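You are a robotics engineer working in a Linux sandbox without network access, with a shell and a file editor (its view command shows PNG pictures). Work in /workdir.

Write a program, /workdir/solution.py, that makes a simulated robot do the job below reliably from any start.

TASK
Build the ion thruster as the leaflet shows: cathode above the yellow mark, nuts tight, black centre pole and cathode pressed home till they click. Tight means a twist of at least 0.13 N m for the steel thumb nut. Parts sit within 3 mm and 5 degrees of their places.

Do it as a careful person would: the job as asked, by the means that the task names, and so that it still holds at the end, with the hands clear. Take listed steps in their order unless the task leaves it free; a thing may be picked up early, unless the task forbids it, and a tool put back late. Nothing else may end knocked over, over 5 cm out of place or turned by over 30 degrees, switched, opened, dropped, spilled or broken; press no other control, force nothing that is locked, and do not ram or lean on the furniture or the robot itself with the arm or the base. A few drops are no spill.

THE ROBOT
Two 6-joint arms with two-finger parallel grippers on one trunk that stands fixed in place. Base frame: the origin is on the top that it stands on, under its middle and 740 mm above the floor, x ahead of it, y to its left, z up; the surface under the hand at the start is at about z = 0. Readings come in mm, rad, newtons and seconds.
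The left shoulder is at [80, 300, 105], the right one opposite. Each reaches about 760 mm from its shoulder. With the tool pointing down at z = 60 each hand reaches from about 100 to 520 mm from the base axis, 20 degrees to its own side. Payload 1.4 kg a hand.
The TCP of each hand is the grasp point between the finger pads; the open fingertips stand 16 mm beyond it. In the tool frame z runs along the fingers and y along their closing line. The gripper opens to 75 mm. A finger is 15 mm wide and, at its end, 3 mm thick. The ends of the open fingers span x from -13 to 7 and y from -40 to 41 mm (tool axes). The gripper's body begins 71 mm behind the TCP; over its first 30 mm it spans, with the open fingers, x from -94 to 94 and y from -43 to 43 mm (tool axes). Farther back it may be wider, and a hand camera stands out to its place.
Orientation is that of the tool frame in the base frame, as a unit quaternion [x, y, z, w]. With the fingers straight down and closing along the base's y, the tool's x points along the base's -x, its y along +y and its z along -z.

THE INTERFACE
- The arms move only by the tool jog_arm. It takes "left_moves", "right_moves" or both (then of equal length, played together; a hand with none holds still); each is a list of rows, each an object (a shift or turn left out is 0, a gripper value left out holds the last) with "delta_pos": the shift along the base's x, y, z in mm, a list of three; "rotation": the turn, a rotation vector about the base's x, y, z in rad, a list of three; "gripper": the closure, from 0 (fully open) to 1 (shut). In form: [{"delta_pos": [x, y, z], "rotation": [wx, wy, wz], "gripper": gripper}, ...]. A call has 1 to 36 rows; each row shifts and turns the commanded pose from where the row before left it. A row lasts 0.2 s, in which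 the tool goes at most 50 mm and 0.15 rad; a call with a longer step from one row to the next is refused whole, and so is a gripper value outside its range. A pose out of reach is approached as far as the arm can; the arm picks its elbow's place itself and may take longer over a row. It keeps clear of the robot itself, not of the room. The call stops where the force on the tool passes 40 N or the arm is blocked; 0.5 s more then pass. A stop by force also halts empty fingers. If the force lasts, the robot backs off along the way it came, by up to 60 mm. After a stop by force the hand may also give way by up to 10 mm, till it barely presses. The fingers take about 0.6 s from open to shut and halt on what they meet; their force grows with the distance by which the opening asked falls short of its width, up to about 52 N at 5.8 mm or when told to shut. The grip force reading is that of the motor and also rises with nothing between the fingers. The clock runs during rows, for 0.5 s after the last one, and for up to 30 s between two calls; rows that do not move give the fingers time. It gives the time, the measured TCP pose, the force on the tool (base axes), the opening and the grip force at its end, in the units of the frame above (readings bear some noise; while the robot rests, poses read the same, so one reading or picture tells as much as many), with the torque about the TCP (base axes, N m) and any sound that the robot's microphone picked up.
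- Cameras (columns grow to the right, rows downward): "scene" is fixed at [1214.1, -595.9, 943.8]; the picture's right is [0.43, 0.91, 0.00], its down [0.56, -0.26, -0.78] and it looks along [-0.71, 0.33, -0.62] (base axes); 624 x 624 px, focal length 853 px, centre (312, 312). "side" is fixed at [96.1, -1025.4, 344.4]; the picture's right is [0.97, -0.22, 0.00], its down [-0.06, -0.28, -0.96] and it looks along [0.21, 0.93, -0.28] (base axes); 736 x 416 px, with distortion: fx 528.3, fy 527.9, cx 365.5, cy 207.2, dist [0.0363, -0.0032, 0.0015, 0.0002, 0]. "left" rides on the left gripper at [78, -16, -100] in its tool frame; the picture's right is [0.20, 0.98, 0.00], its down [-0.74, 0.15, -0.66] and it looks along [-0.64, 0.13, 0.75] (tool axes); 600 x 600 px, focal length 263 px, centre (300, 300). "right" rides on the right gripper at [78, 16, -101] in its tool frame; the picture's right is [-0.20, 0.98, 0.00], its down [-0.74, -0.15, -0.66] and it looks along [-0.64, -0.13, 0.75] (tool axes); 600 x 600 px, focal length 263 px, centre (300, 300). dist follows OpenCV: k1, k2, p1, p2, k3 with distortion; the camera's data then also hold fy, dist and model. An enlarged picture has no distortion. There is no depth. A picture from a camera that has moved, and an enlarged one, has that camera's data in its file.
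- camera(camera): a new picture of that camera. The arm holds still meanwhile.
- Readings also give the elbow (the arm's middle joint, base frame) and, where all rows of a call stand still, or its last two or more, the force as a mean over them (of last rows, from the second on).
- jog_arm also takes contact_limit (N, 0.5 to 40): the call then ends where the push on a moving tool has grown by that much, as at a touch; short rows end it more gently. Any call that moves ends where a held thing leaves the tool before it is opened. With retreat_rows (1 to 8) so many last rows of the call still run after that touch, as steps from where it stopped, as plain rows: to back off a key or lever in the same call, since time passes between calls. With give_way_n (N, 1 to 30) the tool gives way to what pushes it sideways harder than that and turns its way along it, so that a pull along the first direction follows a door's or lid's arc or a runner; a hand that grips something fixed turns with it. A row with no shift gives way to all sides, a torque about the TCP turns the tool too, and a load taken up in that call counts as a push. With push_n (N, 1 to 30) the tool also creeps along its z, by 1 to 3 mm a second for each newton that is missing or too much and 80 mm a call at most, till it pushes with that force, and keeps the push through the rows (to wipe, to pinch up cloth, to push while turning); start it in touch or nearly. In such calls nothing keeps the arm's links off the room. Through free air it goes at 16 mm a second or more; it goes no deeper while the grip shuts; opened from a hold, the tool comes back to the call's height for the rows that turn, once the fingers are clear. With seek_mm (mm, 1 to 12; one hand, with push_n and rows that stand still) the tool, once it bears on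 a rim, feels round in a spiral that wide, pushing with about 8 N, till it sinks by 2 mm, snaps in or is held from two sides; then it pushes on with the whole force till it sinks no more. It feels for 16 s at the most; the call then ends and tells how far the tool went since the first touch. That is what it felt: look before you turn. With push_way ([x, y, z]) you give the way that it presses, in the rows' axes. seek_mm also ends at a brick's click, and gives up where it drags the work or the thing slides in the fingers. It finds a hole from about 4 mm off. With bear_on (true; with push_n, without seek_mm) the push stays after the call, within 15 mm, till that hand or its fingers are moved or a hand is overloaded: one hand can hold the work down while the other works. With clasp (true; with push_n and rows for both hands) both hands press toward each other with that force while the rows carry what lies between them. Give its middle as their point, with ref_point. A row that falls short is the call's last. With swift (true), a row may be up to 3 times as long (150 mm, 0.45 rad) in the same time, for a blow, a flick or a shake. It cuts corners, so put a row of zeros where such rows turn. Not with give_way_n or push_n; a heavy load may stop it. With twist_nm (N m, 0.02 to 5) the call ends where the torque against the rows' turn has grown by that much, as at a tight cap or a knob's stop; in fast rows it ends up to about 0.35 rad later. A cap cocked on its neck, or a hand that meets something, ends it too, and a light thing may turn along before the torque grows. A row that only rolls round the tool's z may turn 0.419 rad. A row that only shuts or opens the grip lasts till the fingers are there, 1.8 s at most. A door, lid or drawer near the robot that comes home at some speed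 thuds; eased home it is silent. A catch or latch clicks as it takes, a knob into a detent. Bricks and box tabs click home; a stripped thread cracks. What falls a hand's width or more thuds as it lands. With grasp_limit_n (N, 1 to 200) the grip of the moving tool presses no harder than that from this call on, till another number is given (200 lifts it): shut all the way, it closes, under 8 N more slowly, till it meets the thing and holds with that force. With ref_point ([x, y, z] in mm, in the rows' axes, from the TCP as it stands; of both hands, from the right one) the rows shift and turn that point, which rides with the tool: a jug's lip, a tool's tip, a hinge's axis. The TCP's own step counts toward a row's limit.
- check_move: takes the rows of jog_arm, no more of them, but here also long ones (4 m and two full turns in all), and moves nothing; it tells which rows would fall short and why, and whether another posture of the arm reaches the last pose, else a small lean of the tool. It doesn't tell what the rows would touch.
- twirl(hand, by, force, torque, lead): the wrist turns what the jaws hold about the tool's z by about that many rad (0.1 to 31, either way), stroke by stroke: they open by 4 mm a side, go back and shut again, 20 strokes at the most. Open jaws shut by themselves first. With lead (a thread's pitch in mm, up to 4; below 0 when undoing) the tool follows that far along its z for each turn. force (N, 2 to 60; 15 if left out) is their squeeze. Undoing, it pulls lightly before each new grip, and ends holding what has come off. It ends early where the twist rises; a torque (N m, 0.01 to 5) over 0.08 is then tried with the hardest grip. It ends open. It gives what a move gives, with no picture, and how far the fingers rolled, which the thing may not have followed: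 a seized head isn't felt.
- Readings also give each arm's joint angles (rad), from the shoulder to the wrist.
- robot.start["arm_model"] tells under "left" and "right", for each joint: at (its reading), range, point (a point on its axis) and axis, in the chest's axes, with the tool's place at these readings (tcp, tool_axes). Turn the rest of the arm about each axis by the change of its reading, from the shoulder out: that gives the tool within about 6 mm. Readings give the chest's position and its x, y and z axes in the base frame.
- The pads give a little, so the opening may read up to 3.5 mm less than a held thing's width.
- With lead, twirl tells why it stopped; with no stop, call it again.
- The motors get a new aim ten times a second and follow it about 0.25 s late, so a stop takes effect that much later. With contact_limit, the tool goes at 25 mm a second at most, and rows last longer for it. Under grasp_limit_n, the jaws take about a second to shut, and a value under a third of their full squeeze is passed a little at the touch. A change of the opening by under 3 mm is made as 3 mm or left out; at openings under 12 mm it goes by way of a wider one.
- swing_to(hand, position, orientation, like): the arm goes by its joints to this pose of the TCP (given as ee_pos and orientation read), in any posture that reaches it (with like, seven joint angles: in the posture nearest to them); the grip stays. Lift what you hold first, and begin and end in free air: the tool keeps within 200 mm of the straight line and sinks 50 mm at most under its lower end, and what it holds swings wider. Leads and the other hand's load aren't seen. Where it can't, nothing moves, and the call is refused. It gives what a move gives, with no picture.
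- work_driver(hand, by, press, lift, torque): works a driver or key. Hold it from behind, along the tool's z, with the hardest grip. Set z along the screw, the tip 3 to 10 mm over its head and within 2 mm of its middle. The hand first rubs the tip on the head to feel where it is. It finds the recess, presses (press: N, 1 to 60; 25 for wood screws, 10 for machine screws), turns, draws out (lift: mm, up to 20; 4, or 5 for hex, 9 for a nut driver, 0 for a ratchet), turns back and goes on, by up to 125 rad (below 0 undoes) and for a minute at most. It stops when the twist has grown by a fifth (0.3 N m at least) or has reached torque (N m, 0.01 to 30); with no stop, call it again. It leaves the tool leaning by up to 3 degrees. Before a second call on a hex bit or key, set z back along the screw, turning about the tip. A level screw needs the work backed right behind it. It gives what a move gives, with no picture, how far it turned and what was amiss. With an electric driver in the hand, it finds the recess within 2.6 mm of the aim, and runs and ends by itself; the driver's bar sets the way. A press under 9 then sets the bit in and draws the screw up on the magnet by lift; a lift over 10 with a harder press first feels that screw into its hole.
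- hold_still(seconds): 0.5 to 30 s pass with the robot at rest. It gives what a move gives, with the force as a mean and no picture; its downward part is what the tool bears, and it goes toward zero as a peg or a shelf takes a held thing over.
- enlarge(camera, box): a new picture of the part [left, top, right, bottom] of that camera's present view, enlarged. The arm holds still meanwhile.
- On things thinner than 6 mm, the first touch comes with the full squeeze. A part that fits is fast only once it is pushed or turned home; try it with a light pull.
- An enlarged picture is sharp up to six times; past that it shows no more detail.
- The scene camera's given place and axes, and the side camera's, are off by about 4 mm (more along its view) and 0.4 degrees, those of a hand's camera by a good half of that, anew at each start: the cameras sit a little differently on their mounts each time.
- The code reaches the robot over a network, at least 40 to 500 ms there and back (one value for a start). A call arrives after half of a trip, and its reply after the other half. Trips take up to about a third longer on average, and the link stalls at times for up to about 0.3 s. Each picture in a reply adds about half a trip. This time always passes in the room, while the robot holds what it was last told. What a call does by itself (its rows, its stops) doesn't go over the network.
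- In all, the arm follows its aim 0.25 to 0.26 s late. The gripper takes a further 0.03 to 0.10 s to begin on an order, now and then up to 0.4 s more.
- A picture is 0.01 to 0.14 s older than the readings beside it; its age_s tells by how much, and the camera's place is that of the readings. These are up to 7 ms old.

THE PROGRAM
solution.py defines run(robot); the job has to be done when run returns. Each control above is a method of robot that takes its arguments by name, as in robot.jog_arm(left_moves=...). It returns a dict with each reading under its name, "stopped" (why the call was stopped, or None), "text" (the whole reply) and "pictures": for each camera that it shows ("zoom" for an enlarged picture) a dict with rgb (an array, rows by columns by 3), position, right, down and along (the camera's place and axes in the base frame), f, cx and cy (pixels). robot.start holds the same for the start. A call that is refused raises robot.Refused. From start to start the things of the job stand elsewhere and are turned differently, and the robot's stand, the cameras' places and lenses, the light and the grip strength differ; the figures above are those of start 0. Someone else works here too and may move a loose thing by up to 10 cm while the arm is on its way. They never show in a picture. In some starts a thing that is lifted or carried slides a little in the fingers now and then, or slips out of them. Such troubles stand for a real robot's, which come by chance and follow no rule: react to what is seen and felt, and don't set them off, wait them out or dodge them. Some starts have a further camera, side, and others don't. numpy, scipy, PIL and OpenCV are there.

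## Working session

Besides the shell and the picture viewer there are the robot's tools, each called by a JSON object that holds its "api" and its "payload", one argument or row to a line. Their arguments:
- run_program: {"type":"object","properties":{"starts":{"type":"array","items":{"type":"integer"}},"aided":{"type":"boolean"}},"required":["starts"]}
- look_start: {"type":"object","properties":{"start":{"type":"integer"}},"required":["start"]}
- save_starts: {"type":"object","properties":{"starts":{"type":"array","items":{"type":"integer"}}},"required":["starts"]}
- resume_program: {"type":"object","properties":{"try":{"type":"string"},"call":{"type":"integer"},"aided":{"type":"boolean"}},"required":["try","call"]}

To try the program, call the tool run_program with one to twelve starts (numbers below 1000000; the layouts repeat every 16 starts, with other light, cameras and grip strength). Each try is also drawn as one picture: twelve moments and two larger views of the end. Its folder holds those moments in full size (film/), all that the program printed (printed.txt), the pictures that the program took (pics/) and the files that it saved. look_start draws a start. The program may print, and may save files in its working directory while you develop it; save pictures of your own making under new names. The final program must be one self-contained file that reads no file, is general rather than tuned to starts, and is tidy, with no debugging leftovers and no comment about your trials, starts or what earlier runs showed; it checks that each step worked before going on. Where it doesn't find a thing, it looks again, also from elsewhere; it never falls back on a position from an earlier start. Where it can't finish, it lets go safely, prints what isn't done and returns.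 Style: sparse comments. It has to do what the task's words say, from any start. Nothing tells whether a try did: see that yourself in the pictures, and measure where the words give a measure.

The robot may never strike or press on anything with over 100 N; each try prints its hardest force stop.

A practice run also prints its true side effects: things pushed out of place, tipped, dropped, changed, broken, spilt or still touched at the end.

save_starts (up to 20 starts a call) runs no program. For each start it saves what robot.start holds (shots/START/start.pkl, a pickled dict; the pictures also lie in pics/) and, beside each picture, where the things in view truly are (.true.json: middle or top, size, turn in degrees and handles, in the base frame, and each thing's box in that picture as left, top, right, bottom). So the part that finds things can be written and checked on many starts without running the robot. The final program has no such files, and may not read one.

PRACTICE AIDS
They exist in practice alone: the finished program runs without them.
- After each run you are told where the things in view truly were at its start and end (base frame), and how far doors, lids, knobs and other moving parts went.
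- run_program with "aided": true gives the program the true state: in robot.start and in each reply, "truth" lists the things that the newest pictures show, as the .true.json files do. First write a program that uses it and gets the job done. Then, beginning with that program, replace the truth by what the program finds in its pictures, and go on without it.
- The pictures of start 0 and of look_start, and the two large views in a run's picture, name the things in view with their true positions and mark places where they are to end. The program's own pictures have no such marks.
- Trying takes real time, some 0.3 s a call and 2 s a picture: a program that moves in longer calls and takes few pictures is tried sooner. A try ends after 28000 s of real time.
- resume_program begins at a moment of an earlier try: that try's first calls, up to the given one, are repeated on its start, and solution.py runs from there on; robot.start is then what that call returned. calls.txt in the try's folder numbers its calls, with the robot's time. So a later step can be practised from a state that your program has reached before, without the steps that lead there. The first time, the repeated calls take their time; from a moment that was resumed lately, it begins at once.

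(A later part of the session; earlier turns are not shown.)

```bash
cd /workdir && cat src/c_vision.py src/d_arm.py
```

```text
# ---------------------------------------------------------------- pictures

def coppery(colour):
    r, g, b = np.moveaxis(colour, -1, 0)
    return (r - g > 0.6 * (g - b)) & (r - b > 0.25 * r + 4)


class Picture:
    def __init__(self, data):
        self.rgb, self.f = data["rgb"], data["f"]
        self.centre = np.array([data["cx"], data["cy"]]) - 0.5
        axes = np.array([data["right"], data["down"], data["along"]]).T
        self.pose = self.read_pose = frame(Rotation.from_matrix(axes).as_matrix(), data["position"])
        self.soft = cv2.GaussianBlur(self.rgb.astype(np.float32), (0, 0), 0.8)
        self.grain = max(2.0, 3 * float(np.median(np.abs(self.soft[2::4] - self.soft[1:-1:4]))))
        wound = cv2.morphologyEx(coppery(self.soft).astype(np.float32), cv2.MORPH_CLOSE, np.ones((3, 3)))
        self.plain = 1 - cv2.erode(wound, np.ones((5, 5)))  # the turns of a winding are no edges
        self.hand, self.fields = [], {}

    @property
    def eye(self):
        return self.pose[:3, 3]

    @cached_property
    def free(self):
        """1 where the hand doesn't cover the view."""
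        mask = np.ones(self.rgb.shape[:2], np.float32)
        for body in self.hand:
            for solid in body.shape.solids:
                P = apply(body.pose, solid.points(8.0))
                uv = self.project(P[apply(inv(self.pose), P)[:, 2] > 8])
                if len(uv):
                    cv2.fillConvexPoly(mask, cv2.convexHull(uv.round().astype(np.int32)), 0.0)
        return cv2.erode(mask, np.ones((5, 5)))

    def project(self, P):
        Q = apply(inv(self.pose), P)
        return Q[..., :2] / np.maximum(Q[..., 2:], 1.0) * self.f + self.centre

    def tangents(self, P, D):
        uv = self.project(P)
        return uv, unit(self.project(P + 0.1 * D) - uv)

    def on_level(self, uv, z):
        ray = np.concatenate([(uv - self.centre) / self.f, np.ones_like(uv[..., :1])], -1) @ self.pose[:3, :3].T
        return self.eye + ray * (z - self.eye[2]) / np.minimum(ray[..., 2:], -1e-3)

    def inside(self, uv, rim=4):
        return np.all((uv > rim) & (uv < np.array(self.rgb.shape[1::-1]) - 1 - rim), axis=-1)

    def sees(self, P, blockers=(), grow=1.0):
        seen = self.inside(self.project(P))
        for b in [*self.hand, *blockers]:
            if seen.any():
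                seen[seen] = ~b.hides(P[seen], self.eye, grow)
        return seen

    def colours(self, P):
        return sample(self.soft, self.project(P))

    def field(self, blur):
        """Edge directions as doubled angles, of about unit length on a clear edge."""
        if blur not in self.fields:
            self.fields[blur] = direction_field(self.soft, self.plain, self.grain, blur)
        return self.fields[blur]


def sample(image, uv):
    flat = uv.reshape(-1, uv.shape[-2] if uv.ndim > 1 else 1, 2).astype(np.float32)
    rows = [cv2.remap(image, flat[i:i + 30000], None, cv2.INTER_LINEAR, borderMode=cv2.BORDER_REPLICATE)
            for i in range(0, len(flat), 30000)]
    return np.concatenate(rows).reshape(uv.shape[:-1] + image.shape[2:])


def direction_field(image, weight, grain, blur):
    image = cv2.GaussianBlur(image, (0, 0), blur / 2)
    gx, gy = (cv2.Sobel(image, cv2.CV_32F, *d, scale=1 / 8) * weight[..., None] for d in ((1, 0), (0, 1)))
    xx, yy, xy = (gx * gx).mean(2), (gy * gy).mean(2), (gx * gy).mean(2)
    energy = xx + yy
    floor = (1.5 * grain) ** 2 / max(1.0, blur) + 0.25 * cv2.dilate(energy, np.ones((1 + 2 * int(blur + 1),) * 2))
    return cv2.GaussianBlur(np.dstack([yy - xx, -2 * xy]) / (energy + floor)[..., None], (0, 0), blur / 2)


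def support(pic, uv, t, blur):
    """How well the picture's edges run along the tangents t at the points uv."""
    g = sample(pic.field(blur), uv)
    return (g[..., 0] * (t[..., 0] ** 2 - t[..., 1] ** 2) + g[..., 1] * 2 * t[..., 0] * t[..., 1]) * pic.inside(uv)


def peaks(score, size, least, most):
    rows, cols = np.nonzero((score >= cv2.dilate(score, np.ones((size, size)))) & (score > least))
    order = np.argsort(-score[rows, cols])[:most]
    return rows[order], cols[order]


def edges_across(pic, uv, t, reach):
    """Offsets and strengths of the strongest edges on the normal through each point."""
    n = np.c_[t[:, 1], -t[:, 0]]
    s = np.arange(-reach - 1.5, reach + 1.6, 0.5)
    across = uv[:, None] + s[:, None] * n[:, None]
    strips = np.array([sample(pic.soft, across + k * t[:, None]) for k in (-1.5, 0, 1.5)])
    mean = strips.mean(0)
    g = np.sqrt(((mean[:, 2:] - mean[:, :-2]) ** 2).mean(2))
    along = np.sqrt(((strips[2] - strips[0]) ** 2).mean(2))[:, 2:-2] / 3
    a, b, c = g[:, :-2], g[:, 1:-1], g[:, 2:]
    peak = (b > a) & (b >= c) & (b > pic.grain) & (along < 0.5 * b) & (sample(pic.plain, across[:, 2:-2]) > 0.5)
    at = s[2:-2] + 0.25 * (a - c) / np.minimum(a - 2 * b + c, -1e-6)
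    best = np.argsort(-b * peak, axis=1)[:, :5]
    strength = np.take_along_axis(b * peak, best, 1)
    return np.where(strength > 0, np.take_along_axis(at, best, 1), 1e3), strength


def visible_edges(pic, body, blockers, framed=True):
    P, D = body.shape.outline(apply(inv(body.pose), pic.eye))
    W = apply(body.pose, P)
    seen = (pic.sees(W, blockers) if framed else True) & ~body.hides(W, pic.eye, -0.15)
    return P[seen], D[seen]


def image_rates(pic, pose, P, n):
    """Pixels along n that the body's points P move per mm and rad of the body, in its own axes."""
    M = inv(pic.pose) @ pose
    Q = apply(M, P)
    g = (np.c_[n, -(n * Q[:, :2]).sum(1) / Q[:, 2]] * pic.f / Q[:, 2:]) @ M[:3, :3]
    return np.c_[g, np.cross(P, g)]


class Fit:
    def __init__(self, pose, info=None, score=0.0, count=0):
        self.pose, self.info, self.score, self.count = pose, info, score, count


def settle(pic, body, start, cov, blockers, width):
    """Slides the body's edges onto the picture's, from the pose start, with the body's pose as the prior."""
    pose, prior = start, inv(cov)
    for wide, narrow in ((width, width / 2), (width / 2, 1.0), (1.2, 0.6)):
        P, D = visible_edges(pic, Body(body.shape, pose), blockers)
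        if len(P) < 12:
            return Fit(body.pose)
        uv, t = pic.tangents(apply(pose, P), D @ pose[:3, :3].T)
        at, strength = edges_across(pic, uv, t, np.ceil(2.5 * wide))
        J = image_rates(pic, pose, P, np.c_[t[:, 1], -t[:, 0]])
        away, e = offset(inv(body.pose) @ pose), np.zeros(6)
        trust = np.sqrt(strength / (strength.max(1, keepdims=True) + 3 * pic.grain))
        for sigma in np.geomspace(wide, narrow, 8):
            r = at - (J @ e)[:, None]
            w = trust * np.exp(-0.5 * (r / sigma) ** 2)
            w *= min(1.0, 60 / len(P)) / (w.sum(1, keepdims=True) + 0.1) / (0.8 * sigma) ** 2
            info = J.T @ (J * w.sum(1, keepdims=True))
            e += np.linalg.solve(info + prior, J.T @ (w * r).sum(1) - prior @ (away + e))
        pose = pose @ nudge(e)
    hits = np.abs(at - (J @ e)[:, None]).min(1) < 1.1
    return Fit(pose, info, hits.mean(), len(P))


def fit(pic, body, cov, blockers=(), tries=3):
    """The pose near the body's, within cov, at which its edges best match the picture."""
    P, D = visible_edges(pic, body, blockers)
    if len(P) < 12:
        return Fit(body.pose)
    uv, t = pic.tangents(apply(body.pose, P), D @ body.pose[:3, :3].T)
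    J = np.array([image_rates(pic, body.pose, P, np.tile(n, (len(P), 1))) for n in np.eye(2)])
    mean = J.mean(1)
    sway = mean @ cov @ mean.T
    reach = min(90.0, 3 * np.sqrt(np.linalg.eigvalsh(sway)[1]) + 2)
    gain = cov @ mean.T @ inv(sway + 0.1 * np.eye(2))
    rest = J - mean[:, None]
    width = np.clip(np.sqrt(np.einsum("kni,ij,knj->", rest, cov - gain @ mean @ cov, rest) / len(P)), 2.0, 6.0)
    blur = 2 if max(width, reach / 12) < 3 else 4
    steps = np.arange(-reach, reach + 1, blur / 2)
    grid = np.stack(np.meshgrid(steps, steps), -1)
    few = slice(None, None, 1 + len(P) // 150)
    score = support(pic, uv[few] + grid[..., None, :], t[few], blur).mean(-1)
    score *= np.exp(-0.02 * ((grid @ inv(sway + 4 * np.eye(2))) * grid).sum(-1))
    starts = [grid[r, c] for r, c in zip(*peaks(score.astype(np.float32), 5, 0.6 * score.max(), tries))]
    fits = [settle(pic, body, body.pose @ nudge(gain @ s), cov, blockers, width) for s in starts]
    return max(fits, key=lambda f: f.score, default=Fit(body.pose))


# ---------------------------------------------------------------- arms

SHOULDER, UPPER_ARM, FOREARM, FOREARM_BEND, WRIST_LINK = (20.0, 105.0), 264.0, 252.2, 0.2403, 74.0
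WRIST = np.array([-44.0, 0.0, -166.3])  # in the tool frame
LOWEST = np.array([-2.2, -1.5, 0.06, -1.536, -1.536, -2.059])
HIGHEST = np.array([2.2, 2.0, 3.0, 1.536, 1.536, 2.059])
TYPICAL = np.array([0.0, 0.45, 1.45, 1.25, 0.0, 0.0])

# What the readings don't know of an arm: joint offsets, sag, the places of base and tool, and play.
OFFSETS, SAG, BASE, TOOL, PLAY, DRIFT = slice(0, 6), slice(6, 10), slice(10, 16), slice(16, 22), slice(22, 28), slice(28, 31)
DOUBT = np.r_[np.array([1, 1.5, 1.5, 4, 3, 3]) * DEG, np.full(4, 0.8 * DEG), 6, 6, 6, np.full(3, 0.4 * DEG),
              1.5, 1.5, 1.5, np.full(3, 0.6 * DEG), np.array([0.08, 0.04, 0.04, 0.08, 0.08, 0.1]) * DEG, 0.3, 0.3, 0.3]


def linkage(q):
    """Shoulder, elbow, wrist joint and wrist centre about the arm's base. q is azimuth, three pitches, tilt, roll."""
    out = vector(np.cos(q[..., 0]), np.sin(q[..., 0]), 0)
    points = [SHOULDER[0] * out + SHOULDER[1] * UP]
    pitches = np.moveaxis(np.cumsum(q[..., 1:4], -1) - [0, FOREARM_BEND, 0], -1, 0)[..., None]
    for length, a in zip((UPPER_ARM, FOREARM, WRIST_LINK), pitches):
        points.append(points[-1] + length * (np.sin(a) * out + np.cos(a) * UP))
    return points


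def forward(q):
    R = (yaw(q[..., 0]) @ pitch(q[..., 1:4].sum(-1) - np.pi) @ roll(-q[..., 4]) @ yaw(-q[..., 5]) @ DOWN)[..., :3, :3]
    return frame(R, linkage(q)[3] - R @ WRIST)


def backward(T):
    """The joints for tool poses about the arm's base; out of reach, the elbow is past its limit."""
    centre = T[..., :3, 3] + T[..., :3, :3] @ WRIST
    azimuth = heading(centre)
    M = yaw(-azimuth) @ T @ DOWN
    hand = np.pi + np.arctan2(M[..., 0, 2], M[..., 2, 2])
    r = norm(centre[..., :2], axis=-1) - SHOULDER[0] - WRIST_LINK * np.sin(hand)
    z = centre[..., 2] - SHOULDER[1] - WRIST_LINK * np.cos(hand)
    bend = np.arccos(np.clip((r * r + z * z - UPPER_ARM ** 2 - FOREARM ** 2) / (2 * UPPER_ARM * FOREARM), -1, 1))
    shoulder = np.arctan2(r, z) - np.arctan2(FOREARM * np.sin(bend), UPPER_ARM + FOREARM * np.cos(bend))
    elbow = np.where(bend > 0.3, bend + FOREARM_BEND, -1)
    return vector(azimuth, shoulder, elbow, hand - shoulder - bend - FOREARM_BEND, np.arcsin(M[..., 1, 2].clip(-1, 1)),
                  -np.arctan2(M[..., 1, 0], M[..., 1, 1]))


def margin(q):
    return np.minimum(q - LOWEST, HIGHEST - q).min(-1)


def bending(q, errors):
    """True joint angles less read ones."""
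    weight = (forward(q) @ [-35, 0, -120, 1])[..., :3]
    levers = [(yaw(-q[..., 0])[..., :3, :3] @ (weight - p)[..., None])[..., 0] / 300 for p in linkage(q)]
    sag = errors[..., SAG] * vector(levers[0][..., 0], levers[1][..., 0], levers[2][..., 0], levers[3][..., 1])
    return errors[..., OFFSETS] + errors[..., PLAY] + sag @ np.eye(4, 6, 1)


class Belief:
    """A Kalman filter over the errors of both arms and the fixture's x, y and turn."""

    def __init__(self):
        self.x = np.zeros(2 * len(DOUBT) + 3)
        self.P = np.diag(np.r_[DOUBT, DOUBT, 1, 1, 1] ** 2)

    def rates(self, pose_of, x):
        poses = pose_of(x + 1e-4 * np.eye(len(x) + 1, len(x), -1))
        return poses[0], offset(inv(poses[0]) @ poses[1:]).T / 1e-4

    def doubt(self, pose_of):
        H = self.rates(pose_of, self.x)[1]
        return H @ self.P @ H.T

    def update(self, pose_of, measured, info, noise):
        x = self.x
        for _ in range(3):
            expected, H = self.rates(pose_of, x)
            gain = self.P @ H.T @ np.linalg.solve(np.eye(6) + info @ (H @ self.P @ H.T + noise), info)
            x = self.x + gain @ (offset(inv(expected) @ measured) + H @ (x - self.x))
        P = self.P - gain @ H @ self.P
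        self.x, self.P = x, (P + P.T) / 2

    def fade(self, which, keep, sigma):
        self.x[which] *= keep
        self.P[which] *= keep
        self.P[:, which] *= keep
        self.P[which, which] += (1 - keep ** 2) * sigma ** 2


class Arm:
    """Poses going in and out are true ones, as far as the belief knows; read and q are in the robot's terms."""

    def __init__(self, robot, side, belief):
        self.robot, self.side, self.belief = robot, side, belief
        self.outward = 1 if side == "left" else -1
        self.errors = np.arange(len(DOUBT)) + len(DOUBT) * (side == "right")
        foot = np.add(robot.start["arm_model"][side]["point"][0], robot.start["chest position"])
        self.base = shift(foot[0], foot[1], 0)
        self.take(robot.start)
        self.held = self.hold = None
        self.lens = Picture(robot.start["pictures"][side])
        self.given_mount = self.mount = inv(self.read) @ self.lens.pose

    def take(self, reply):
        self.reply = reply
        self.read = frame(Rotation.from_quat(reply[self.side + "_orientation"]).as_matrix(), reply[self.side + "_ee_pos"])
        self.gap, self.force = reply[self.side + "_finger_gap"], np.array(reply[self.side + "_force"])
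        self.q = backward(inv(self.base) @ self.read)

    def true_base(self, errors):
        moved = forward(TYPICAL + bending(TYPICAL, errors) - errors[..., PLAY]) - forward(TYPICAL)
        return self.base @ frame(p=errors[..., DRIFT] - moved[..., :3, 3]) @ nudge(errors[..., BASE])

    def tool_at(self, q, x=None):
        errors = (self.belief.x if x is None else x)[..., self.errors]
        return self.true_base(errors) @ forward(q + bending(q, errors)) @ nudge(errors[..., TOOL])

    @property
    def tool(self):
        return self.tool_at(self.q)

    def joints(self, tool):
        errors = self.belief.x[self.errors]
        q = backward(inv(self.true_base(errors)) @ tool @ inv(nudge(errors[TOOL])))
        return q - bending(q - errors[OFFSETS], errors)

    def margin(self, q):
        return np.minimum(margin(q), margin(q + self.belief.x[self.errors][OFFSETS]) + 0.02)

    def picture(self, box=None):
        if box is None:
            data = self.robot.camera(camera=self.side)["pictures"][self.side]
        else:
            data = self.robot.enlarge(camera=self.side, box=[int(v) for v in box])["pictures"]["zoom"]
        pic = Picture(data)
        pic.arm, pic.gap, pic.q = self, self.gap, backward(inv(self.base) @ pic.pose @ inv(self.given_mount))
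        return self.posed(pic)

    def posed(self, pic):
        pic.tool = self.tool_at(pic.q)
        pic.pose, pic.hand = pic.tool @ self.mount, gripper(pic.tool, pic.gap)
        return pic

    def view(self, P):
        """Which of the points the hand camera has in view, past the hand."""
        self.lens.q, self.lens.gap = self.q, self.gap
        return self.posed(self.lens).sees(P)

    def zoom(self, points, rim=8.0):
        """An enlarged picture that takes in the points, with rim mm to spare."""
        Q = apply(inv(self.tool @ self.mount), points)
        size, depth = len(self.lens.rgb), np.maximum(Q[:, 2:], 20)
        uv = np.vstack([(Q[:, :2] + d) / depth for d in (rim, -rim)]) * self.lens.f + self.lens.centre
        lo, hi = uv.min(0).clip(0, size), uv.max(0).clip(0, size)
        half = int(np.clip((hi - lo).max(), size / 6, size) / 2)
        middle = np.clip((lo + hi) // 2, half, size - half)
        return self.picture([*(middle - half), *(middle + half)])

    def jog(self, rows, **options):
        """Plays the rows; tells whether they ran to their end."""
        before = self.q
        for i in range(0, len(rows), 36):
            self.take(self.robot.jog_arm(**{self.side + "_moves": rows[i:i + 36]}, **options))
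            if self.reply["stopped"]:
                break
        keep = 0.9 * np.exp(-np.abs(self.q - before).sum() / 0.6)
        self.belief.fade(self.errors[PLAY.start:], keep, DOUBT[PLAY.start:])
        if self.held and self.gap < self.held.kind.width - 6:
            self.held.pose, part, self.held = self.tool @ self.hold, self.held, None
            raise Lost(part)
        return not self.reply["stopped"]

    def rows(self, postures, step=35.0, swing=0.13):
        rows, last = [], self.read
        for T in self.base @ forward(np.array(postures)):
            move, spin = T[:3, 3] - last[:3, 3], offset(T @ inv(last))[3:]
            n = int(1 + max(norm(move) / step, norm(spin) / swing))
            rows += [{"delta_pos": (move / n).tolist(), "rotation": (spin / n).tolist()}] * n
            last = T
        return rows

    def follow(self, postures, step=35.0, within=4.0, **options):
        """Goes through the postures and makes up for what the soft joints lag at the end."""
        for _ in range(4):
            if not self.jog(self.rows(postures, step), **options):
                return False
            postures = postures[-1:]
            lag = offset(inv(self.read) @ self.base @ forward(postures[0]))
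            if max(norm(lag[:3]), 40 * norm(lag[3:])) < within:
                break
        return True

    def move(self, *tools, step=12.0, within=2.0, **options):
        """Goes straight through the poses."""
        postures = self.joints(np.array(tools))
        if self.margin(postures).min() < -0.01:
            raise Trouble("a pose is out of reach")
        return self.follow(postures, step, within, **options)

    def open(self, gap):
        self.held = None
        self.jog([{"gripper": float(np.clip(1 - gap / OPENING, 0, 1))}])

    def shut(self, force=200):
        self.jog([{"gripper": 1.0}, {}, {}], grasp_limit_n=force)
```

```bash
cd /workdir && cat src/e_finding.py src/f_world.py
```

```text
# ---------------------------------------------------------------- finding things

class Part(Body):
    def __init__(self, kind, pose):
        super().__init__(kind.shape, pose)
        self.kind, self.score, self.range = kind, 0.0, np.inf

    @property
    def upright(self):
        return self.pose[2, 2] > 0.9


def tints(colour):
    """Red and blue against green, and the brightness."""
    r, g, b = np.moveaxis(colour + 4.0, -1, 0)
    return r / g, b / g, g


def yellowish(colour):
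    red, blue, light = tints(colour)
    return (blue < 0.68) & (red > 0.85) & ~coppery(colour) & (light > 30)


def fixture_guesses(pic):
    """Poses of the fixture around the picture's yellow patches; the camera's tilt may be far off."""
    P, D = (a[::3] for a in joined(FIXTURE.edges[:4]))
    turns = yaw(np.arange(0, 360, 5) * DEG) @ shift(-69, 0, -10)
    points, ways = (np.einsum("kij,nj->kni", turns[:, :3], np.c_[a, np.full(len(a), w)]) for a, w in ((P, 1), (D, 0)))
    _, _, stats, centres = cv2.connectedComponentsWithStats(yellowish(pic.soft).astype(np.uint8))
    pose, guesses = pic.pose, []
    for area, centre in zip(stats[1:, 4], centres[1:]):
        spot = pic.on_level(centre, 10)
        patch = pic.project(spot + np.array([(14.5 * i, 14.5 * j, 0) for i, j in CORNERS]))
        if norm(spot - pic.eye) > 800 or not 0.2 < area / (cv2.contourArea(patch.astype(np.float32)) + 1) < 2.5:
            continue
        for cant, nod in product(np.arange(-6, 7, 3) * DEG, np.arange(-8, 9, 2) * DEG):
            pic.pose = pic.tool @ roll(cant) @ pitch(nod) @ inv(pic.tool) @ pose
            spot = pic.on_level(centre, 10)
            score = support(pic, *pic.tangents(points + spot, ways), 4).mean(1)
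            guesses.append((score.max(), pose @ inv(pic.pose) @ shift(*spot) @ turns[score.argmax()]))
        pic.pose = pose
    return [T for _, T in sorted(guesses, key=lambda g: -g[0])[:6]]


class Plan:
    """A picture as seen from straight above, true to scale at one height."""

    def __init__(self, pic, level, size=640):
        self.corner = np.r_[pic.on_level(pic.centre * [1, 0.6], level)[:2].clip(pic.eye[:2] - 200, pic.eye[:2] + 200) - size / 2, level]
        self.pic, self.level = pic, level
        uv = pic.project(self.corner + vector(*np.meshgrid(np.arange(size), np.arange(size)), 0))
        self.shown = sample(pic.free, uv) * pic.inside(uv)
        self.colour = sample(pic.soft, uv)
        self.field = direction_field(self.colour, sample(pic.plain, uv) * self.shown, pic.grain, 2)

    def place(self, rows, cols, level):
        return self.pic.on_level(self.pic.project(self.corner + vector(cols, rows, 0)), level)

    def circles(self, radii, level, most):
        """Centres of the best matches to concentric circles."""
        scale = (self.pic.eye[2] - self.level) / (self.pic.eye[2] - level)
        n = int(max(radii) * scale) + 4
        x, y = np.meshgrid(np.arange(-n, n + 1), np.arange(-n, n + 1))
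        band = sum(np.exp(-0.5 * (np.hypot(x, y) - r * scale) ** 2) / r ** 0.5 for r in radii)
        band /= band.sum()
        a = 2 * np.arctan2(y, x)
        score = -sum(cv2.filter2D(self.field[..., i], -1, band * f(a)) for i, f in enumerate((np.cos, np.sin)))
        return self.place(*peaks(score, 9, 0.1, most), level)


def brass_heading(pic, spot):
    turns = np.arange(0, 360, 4) * DEG
    block = vector(*np.meshgrid(np.arange(32, 48, 3), np.arange(-9, 10, 3)), 24).reshape(-1, 3)
    share = yellowish(pic.colours(spot + np.einsum("kij,nj->kni", yaw(turns)[:, :3, :3], block))).mean(1)
    return np.angle(share ** 4 @ np.exp(1j * turns)) if share.max() > 0.3 else None


def looks_right(pic, part, blockers):
    """Whether the colours on the part's near side and top suit its kind."""
    kind, eye = part.kind, apply(inv(part.pose), pic.eye)

    def colours(r, heights, around=np.linspace(-1, 1, 9)):
        a, z = np.meshgrid(heading(eye) + around, heights)
        P = apply(part.pose, vector(r * np.cos(a), r * np.sin(a), z).reshape(-1, 3))
        return pic.colours(P)[pic.sees(P, blockers)]

    def grey(c):
        red, blue, _ = tints(c)
        return len(c) > 2 and np.mean((red > 0.74) & (red < 1.25) & (blue < 1.32) & (blue > 0.7)) > 0.55

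    def light(c):
        return np.median(c[:, 1]) if len(c) else np.nan

    whole = np.arange(16) * np.pi / 8
    if kind is CATHODE:
        return grey(colours(8, [18, 20], np.linspace(-0.6, 0.6, 5))) and not coppery(colours(7, [28, 36, 44])).any()
    if kind is PLATE:
        return grey(colours(36, [4], whole))
    r = kind.width / 2
    side = colours(r, kind.height * np.array([0.3, 0.5, 0.7]))
    copper = len(side) > 2 and coppery(side).mean() > 0.4
    steep = angle(eye - [0, 0, kind.height], UP) < 12 * DEG
    if (kind in (LARGE_COIL, SMALL_COIL)) != copper and not steep:
        return False
    top = colours(r - (1.5 if kind is CHANNEL else 3.2), [kind.height], whole)
    if kind is POLE:
        return light(top) < 0.62 * light(colours(r + 8, [0], whole)) and light(colours(2, [16], whole)) < 1.3 * light(top) + 8
    if kind is NUT:
        return grey(top) and light(colours(1, [16], whole)) < 0.85 * light(top)
    return kind is RING or grey(top)


def standing_guesses(pic, plans, kind, floor):
    top = TRAY_FLOOR + kind.height
    level = 46 if top > 35 else 16
    if level not in plans:
        plans[level] = Plan(pic, level)
    for spot in plans[level].circles(kind.circles, top, 3 * kind.count + 5):
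        spot = pic.on_level(pic.project(spot), floor(spot) + kind.height) - kind.height * UP
        a = brass_heading(pic, spot) if kind is PLATE else 0.0
        if a is not None:
            yield shift(*spot) @ yaw(a)


def lying_guesses(pic, plans, floor):
    """Poses of the cathode around white patches of the size of its collar."""
    if 16 not in plans:
        plans[16] = Plan(pic, 16)
    plan = plans[16]
    white = plan.colour.min(2)
    spots = plan.place(*peaks((cv2.GaussianBlur(white, (0, 0), 2.5) - cv2.GaussianBlur(white, (0, 0), 7)) * plan.shown, 11, 5, 80), 15)
    spots = np.array([pic.on_level(pic.project(s), floor(s) + 8) for s in spots]).reshape(-1, 1, 3)
    poses = frame(p=spots) @ yaw(np.arange(0, 360, 6) * DEG) @ pitch(92 * DEG) @ shift(0, 0, -19)
    poses = poses @ yaw(heading(inv(poses) @ np.r_[pic.eye, 1]))
    P, D = (a[::2] for a in CATHODE.shape.outline(np.array([300.0, 0.0, 26.0])))
    R = np.swapaxes(poses[..., :3, :3], -1, -2)
    scores = support(pic, *pic.tangents(P @ R + poses[..., None, :3, 3], D @ R), 2).mean(-1)
    best = scores.argmax(1)
    for i in np.argsort(-scores.max(1))[:6]:
        yield from (poses[i, best[i]], poses[i, best[i] - 30])


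class BenchMap:
    """What colour the bench top has where, summed over pictures."""
    CELL, CORNER, CELLS = 4.0, np.array([-100.0, -900.0, 4.0]), (400, 260)

    def __init__(self):
        self.spots = self.CORNER + self.CELL * vector(*np.meshgrid(*map(np.arange, self.CELLS[::-1])), 0)
        self.votes = {name: np.zeros(self.CELLS) for name in ("green", "blue", "black", "white")}

    def add(self, pic):
        uv = pic.project(self.spots)
        weight = sample(pic.free, uv) * pic.inside(uv) * (300 / norm(self.spots - pic.eye, axis=-1)) ** 3
        red, blue, light = tints(sample(pic.soft, uv))
        green = (red < 0.8) & (blue > 0.8) & (blue < 1.24)
        if (green * weight).sum() > 100:
            usual = np.average(light, weights=green * weight)
            masks = green, (red < 0.85) & (blue > 1.24), (red > 0.8) & (light < 0.7 * usual), (red > 0.85) & (light > usual)
            for votes, mask in zip(self.votes.values(), masks):
                votes += mask * weight

    def bare(self, radius):
        """Spots with nothing but green bench top within the radius."""
        green = self.votes["green"] > 0.5 * sum(self.votes.values()) + 0.02
        room = cv2.distanceTransform(cv2.medianBlur(green.astype(np.uint8), 5), cv2.DIST_L2, 5) * self.CELL
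        return self.spots[::4, ::4][room[::4, ::4] > radius]

    def rectangle(self, colour, width, depth, near, within):
        """The pose of the rectangle that is most of that colour, with green along its sides."""
        total = sum(self.votes.values()) + 0.05
        mine, green = self.votes[colour] / total, self.votes["green"] / total
        n = int(np.hypot(width, depth) / 2 / self.CELL) + 5
        grid = self.CELL * vector(*np.meshgrid(np.arange(-n, n + 1), np.arange(-n, n + 1)), 0)
        best = (0.0, None)
        allowed = norm(self.spots - near, axis=-1) < within
        for a in np.arange(0, 90 if width == depth else 180, 2) * DEG:
            out = (np.abs(apply(yaw(-a), grid)[..., :2]) - [width / 2, depth / 2]).max(-1)
            kernel = np.clip(-out / self.CELL, -1, 1) * (out < 14) * np.where(out > -14, 1, 0.1)
            score = cv2.filter2D(mine - green, -1, kernel / np.abs(kernel).sum()) * allowed
            best = max(best, (score.max(), shift(*self.spots.reshape(-1, 3)[score.argmax(), :2], 0) @ yaw(a)), key=lambda b: b[0])
        return best


# ---------------------------------------------------------------- what is known of the room

NOISE = spread([0.15, 0.15, 0.2], 0.08)
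SURE, LIKELY = 0.75, 0.6  # shares of a part's edges that the picture bears out
STANDING = spread([3, 3, 2], [0.5, 0.5, 4])
LYING = spread([3, 3, 3], [7, 7, 1])
EASEL = Shape([Hull([(x, y, z) for x in (-215, 215) for y, z in ((-102, 0), (-102, 10), (-25, 270), (100, 270), (100, 0))])], grid=40)
MOUNTS = [Body(Shape([Cylinder(52, 0, 110), Cylinder(35, 0, 900)], grid=40), np.eye(4)),
          *(Body(Shape([Cylinder(48, 0, 160), box(-38, 38, -102, 102, 0, 8)], grid=40), shift(60, y, 0)) for y in (300, -300))]


class World:
    def __init__(self):
        self.belief, self.map = Belief(), BenchMap()
        self.built, self.loose = [], []  # built parts are in the fixture's frame
        self.trays, self.easels, self.anchored = [], [], False

    def origin(self, x=None):
        x = self.belief.x if x is None else x
        return shift(x[..., -3], x[..., -2], 0) @ yaw(x[..., -1])

    def thruster(self, *without):
        return Body(Group([Body(FIXTURE, np.eye(4)), *(p for p in self.built if p not in without)]), self.origin())

    def things(self, *without):
        return [p for p in self.loose if p not in without] + [self.thruster(*without)] * self.anchored + self.easels

    def floor(self, spot):
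        return TRAY_FLOOR * any(np.abs(apply(inv(t.pose), spot)[:2]).max() < 122 for t in self.trays)

    def safe_height(self):
        return 20 + max([STUD_TOP] + [p.points[:, 2].max() for p in self.built])

    def blockers(self, arm, *without):
        load = [Body(arm.held.shape, arm.tool @ arm.hold)] if arm.held and arm.held not in without else []
        return self.things(*without) + load

    def measure(self, pic, body, pose_of, free, blockers, least):
        """Fits the body in the picture and learns from a good fit how the arm is off."""
        arm = pic.arm

        def seen(x):
            return inv(arm.tool_at(pic.q, x) @ arm.mount) @ pose_of(x)

        found = fit(arm.posed(pic), body, 2 * (self.belief.doubt(seen) + free) + spread(1, 0.4), blockers)
        if found.score >= least:
            relative = inv(pic.pose) @ found.pose
            self.belief.update(seen, relative, found.info, free + NOISE)
            found.pose = arm.posed(pic).pose @ relative
        return found

    def sight_thruster(self, pic):
        others = [b for b in self.blockers(pic.arm) if not isinstance(b.shape, Group)]
        return self.measure(pic, self.thruster(), self.origin, 0, others, 0.5).score >= 0.5

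    def find_thruster(self, pic):
        """Looks for the thruster with an arm, or a thruster, that may be far from where it is believed."""
        arm, shape = pic.arm, self.thruster().shape
        fits = [fit(arm.posed(pic), Body(shape, T), spread(5, 2.5)) for T in fixture_guesses(pic)]
        for nod, twist in product((-5, 0, 5), (-4, 0, 4)) if self.anchored else ():
            T = pic.tool @ pitch(nod * DEG) @ yaw(twist * DEG) @ inv(pic.tool) @ self.origin()
            fits.append(fit(pic, Body(shape, T), spread(10, 2.5), tries=2))
        best = max(fits, key=lambda f: f.score * (f.count > 200), default=None)
        if not best or best.score < 0.6 or best.count <= 200:
            return False
        if not self.anchored or norm((best.pose - self.origin())[:2, 3]) > 70:
            self.belief.fade(np.arange(-3, 0), 0, np.array([100, 100, 0.5]))
            self.belief.x[-3:] = *best.pose[:2, 3], heading(best.pose[:, 0])
        self.belief.update(lambda x: inv(arm.tool_at(pic.q, x) @ arm.mount) @ self.origin(x), inv(pic.pose) @ best.pose, best.info,
                           spread(2, 0.5))
        self.anchored = True
        return self.sight_thruster(pic)

    def check_hold(self, arm, pic, doubt):
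        """Measures how the held part sits in the fingers, between which it may slide and swing."""
        cov = carried(spread([doubt, 0.4, doubt], [0.6, doubt, 0.3 * doubt]), shift(0, 0, -PAD) @ arm.hold)
        found = fit(pic, Body(arm.held.shape, arm.posed(pic).tool @ arm.hold), cov, self.things())
        if found.score >= 0.5:
            arm.hold = inv(pic.tool) @ found.pose
        return found.score >= 0.5

    def lacking(self, arm, kind):
        return kind.count - sum(p.kind is kind for p in self.loose + self.built + [arm.held] if p)

    def twinned(self, part):
        return any(p is not part and p.kind is part.kind and norm(p.middle - part.middle) < 12 for p in self.loose)

    def clashes(self, part):
        P = part.points
        return self.twinned(part) or any(b.clearance(P, 0) < -3.5 for b in self.things(part) + MOUNTS)

    def match(self, pic, part, cov, tries=1):
        """The part's fit; it scores nothing where too little of the part shows or its colours are wrong."""
        blockers = self.blockers(pic.arm, part)
        found = fit(pic, part, cov, blockers, tries)
        there = Part(part.kind, found.pose)
        if found.score < 0.3 or found.count < 0.45 * len(visible_edges(pic, there, (), False)[0]) or not looks_right(pic, there, blockers):
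            found.score = 0.0
        return found

    def rested(self, part):
        """The nearest pose in which the part rests on the bench or a tray, and how freely it may differ from that."""
        if part.upright:
            return shift(*part.pose[:2, 3], self.floor(part.middle)) @ yaw(heading(part.pose[:, 0])), spread([30, 30, 0.5], [0.4, 0.4, 30])
        low = min(apply(part.pose, part.shape.corners), key=lambda p: p[2])
        return shift(0, 0, self.floor(low) - low[2]) @ part.pose, carried(spread([30, 30, 0.7], 30), frame(part.pose[:3, :3]))

    def inspect(self, arm, part, doubt=4.0):
        """Measures a loose part in an enlarged picture; tells whether it is there."""
        pic = arm.zoom(part.points, 3 * doubt + 5)
        found = self.match(pic, part, spread(doubt, [1, 1, 4] if part.upright else [5, 5, 1]), 3)
        if found.score < SURE:
            found = max(found, self.match(pic, part, spread(doubt, 8), 3), key=lambda f: f.score)
        if found.score < LIKELY:
            return False
        part.pose, part.range, part.score = found.pose, norm(part.middle - pic.eye), found.score
        rest, free = self.rested(part)
        relative, off = inv(pic.pose) @ part.pose, offset(inv(rest) @ part.pose)
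        if self.trays and part.range < 300 and norm(off[:3]) < 5 and norm(off[3:]) < 4 * DEG:
            self.belief.update(lambda x: inv(arm.tool_at(pic.q, x) @ arm.mount) @ rest, relative, found.info, free + NOISE)
            off = offset(inv(rest) @ arm.posed(pic).pose @ relative)
            part.pose = rest @ nudge(np.linalg.solve(found.info + inv(free), found.info @ off))
        return True

    def recheck(self, pic):
        """Forgets the parts that should show in the picture and don't."""
        for part in list(self.loose):
            far = norm(part.middle - pic.eye)
            P, _ = visible_edges(pic, part, (), False)
            if far > min(330, 1.5 * part.range + 100) or pic.sees(apply(part.pose, P), self.blockers(pic.arm, part)).mean() < 0.8:
                continue
            found = self.match(pic, part, STANDING if part.upright else LYING)
            if found.score > SURE:
                part.pose, part.range = found.pose, far
            if not (found.score > SURE or self.inspect(pic.arm, part)) or self.twinned(part):
                self.loose.remove(part)
            pic.arm.posed(pic)

    def scan(self, pic):
        """Brings what is known of the loose parts up to date with the picture."""
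        arm, plans = pic.arm, {}
        self.map.add(arm.posed(pic))
        self.recheck(pic)
        for kind in KINDS:
            if sum(p.kind is kind for p in self.built) == kind.count or kind is CATHODE and self.lacking(arm, kind) <= 0:
                continue
            guesses = lying_guesses(pic, plans, self.floor) if kind is CATHODE else standing_guesses(pic, plans, kind, self.floor)
            fresh = []
            for part in (Part(kind, T) for T in guesses):
                part.range = norm(part.middle - pic.eye)
                if part.range < 480 and not self.clashes(part):
                    found = self.match(pic, part, STANDING if part.upright else LYING)
                    part.pose, part.score = found.pose, found.score
                    fresh += [part] * int(found.score > (0.55 if part.upright else 0.4))
            for part in sorted(fresh, key=lambda p: -p.score)[:kind.count + 1]:
                if not self.clashes(part) and (part.score > SURE or self.lacking(arm, kind) > 0 and self.inspect(arm, part)):
                    self.loose.append(part)
            while self.lacking(arm, kind) < 0:
                self.loose.remove(max((p for p in self.loose if p.kind is kind), key=lambda p: p.range))
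            arm.posed(pic)

    def find_furniture(self):
        middle = self.origin()[:3, 3]
        trays = [self.map.rectangle(colour, 250, 250, middle, 600) for colour in ("blue", "black")]
        self.trays = [Body(TRAY, T) for score, T in trays if score > 0.4]
        score, T = self.map.rectangle("white", 420, 193, middle, 430)
        self.easels = [Body(EASEL, T @ yaw(np.pi * (apply(inv(T), middle)[1] > 0)))] if score > 0.1 else []


def calibrate(arm):
    """Finds from the fingers where the hand camera really sits."""
    info, pull = inv(spread(3, 0.2)), np.zeros(6)
    for gap in (45, OPENING):
        arm.open(gap)
        edges = finger_outline(arm.gap, arm.mount[:3, 3])
        pic = arm.zoom(apply(arm.tool, edges.outline(None)[0]), 4)
        pic.pose, pic.hand = arm.given_mount, []
        found = fit(pic, Body(edges, np.eye(4)), spread(2, 0.2))
        if found.score > LIKELY:
            info, pull = info + found.info, pull + found.info @ offset(found.pose)
    arm.mount = inv(nudge(np.linalg.solve(info, pull))) @ arm.given_mount
```

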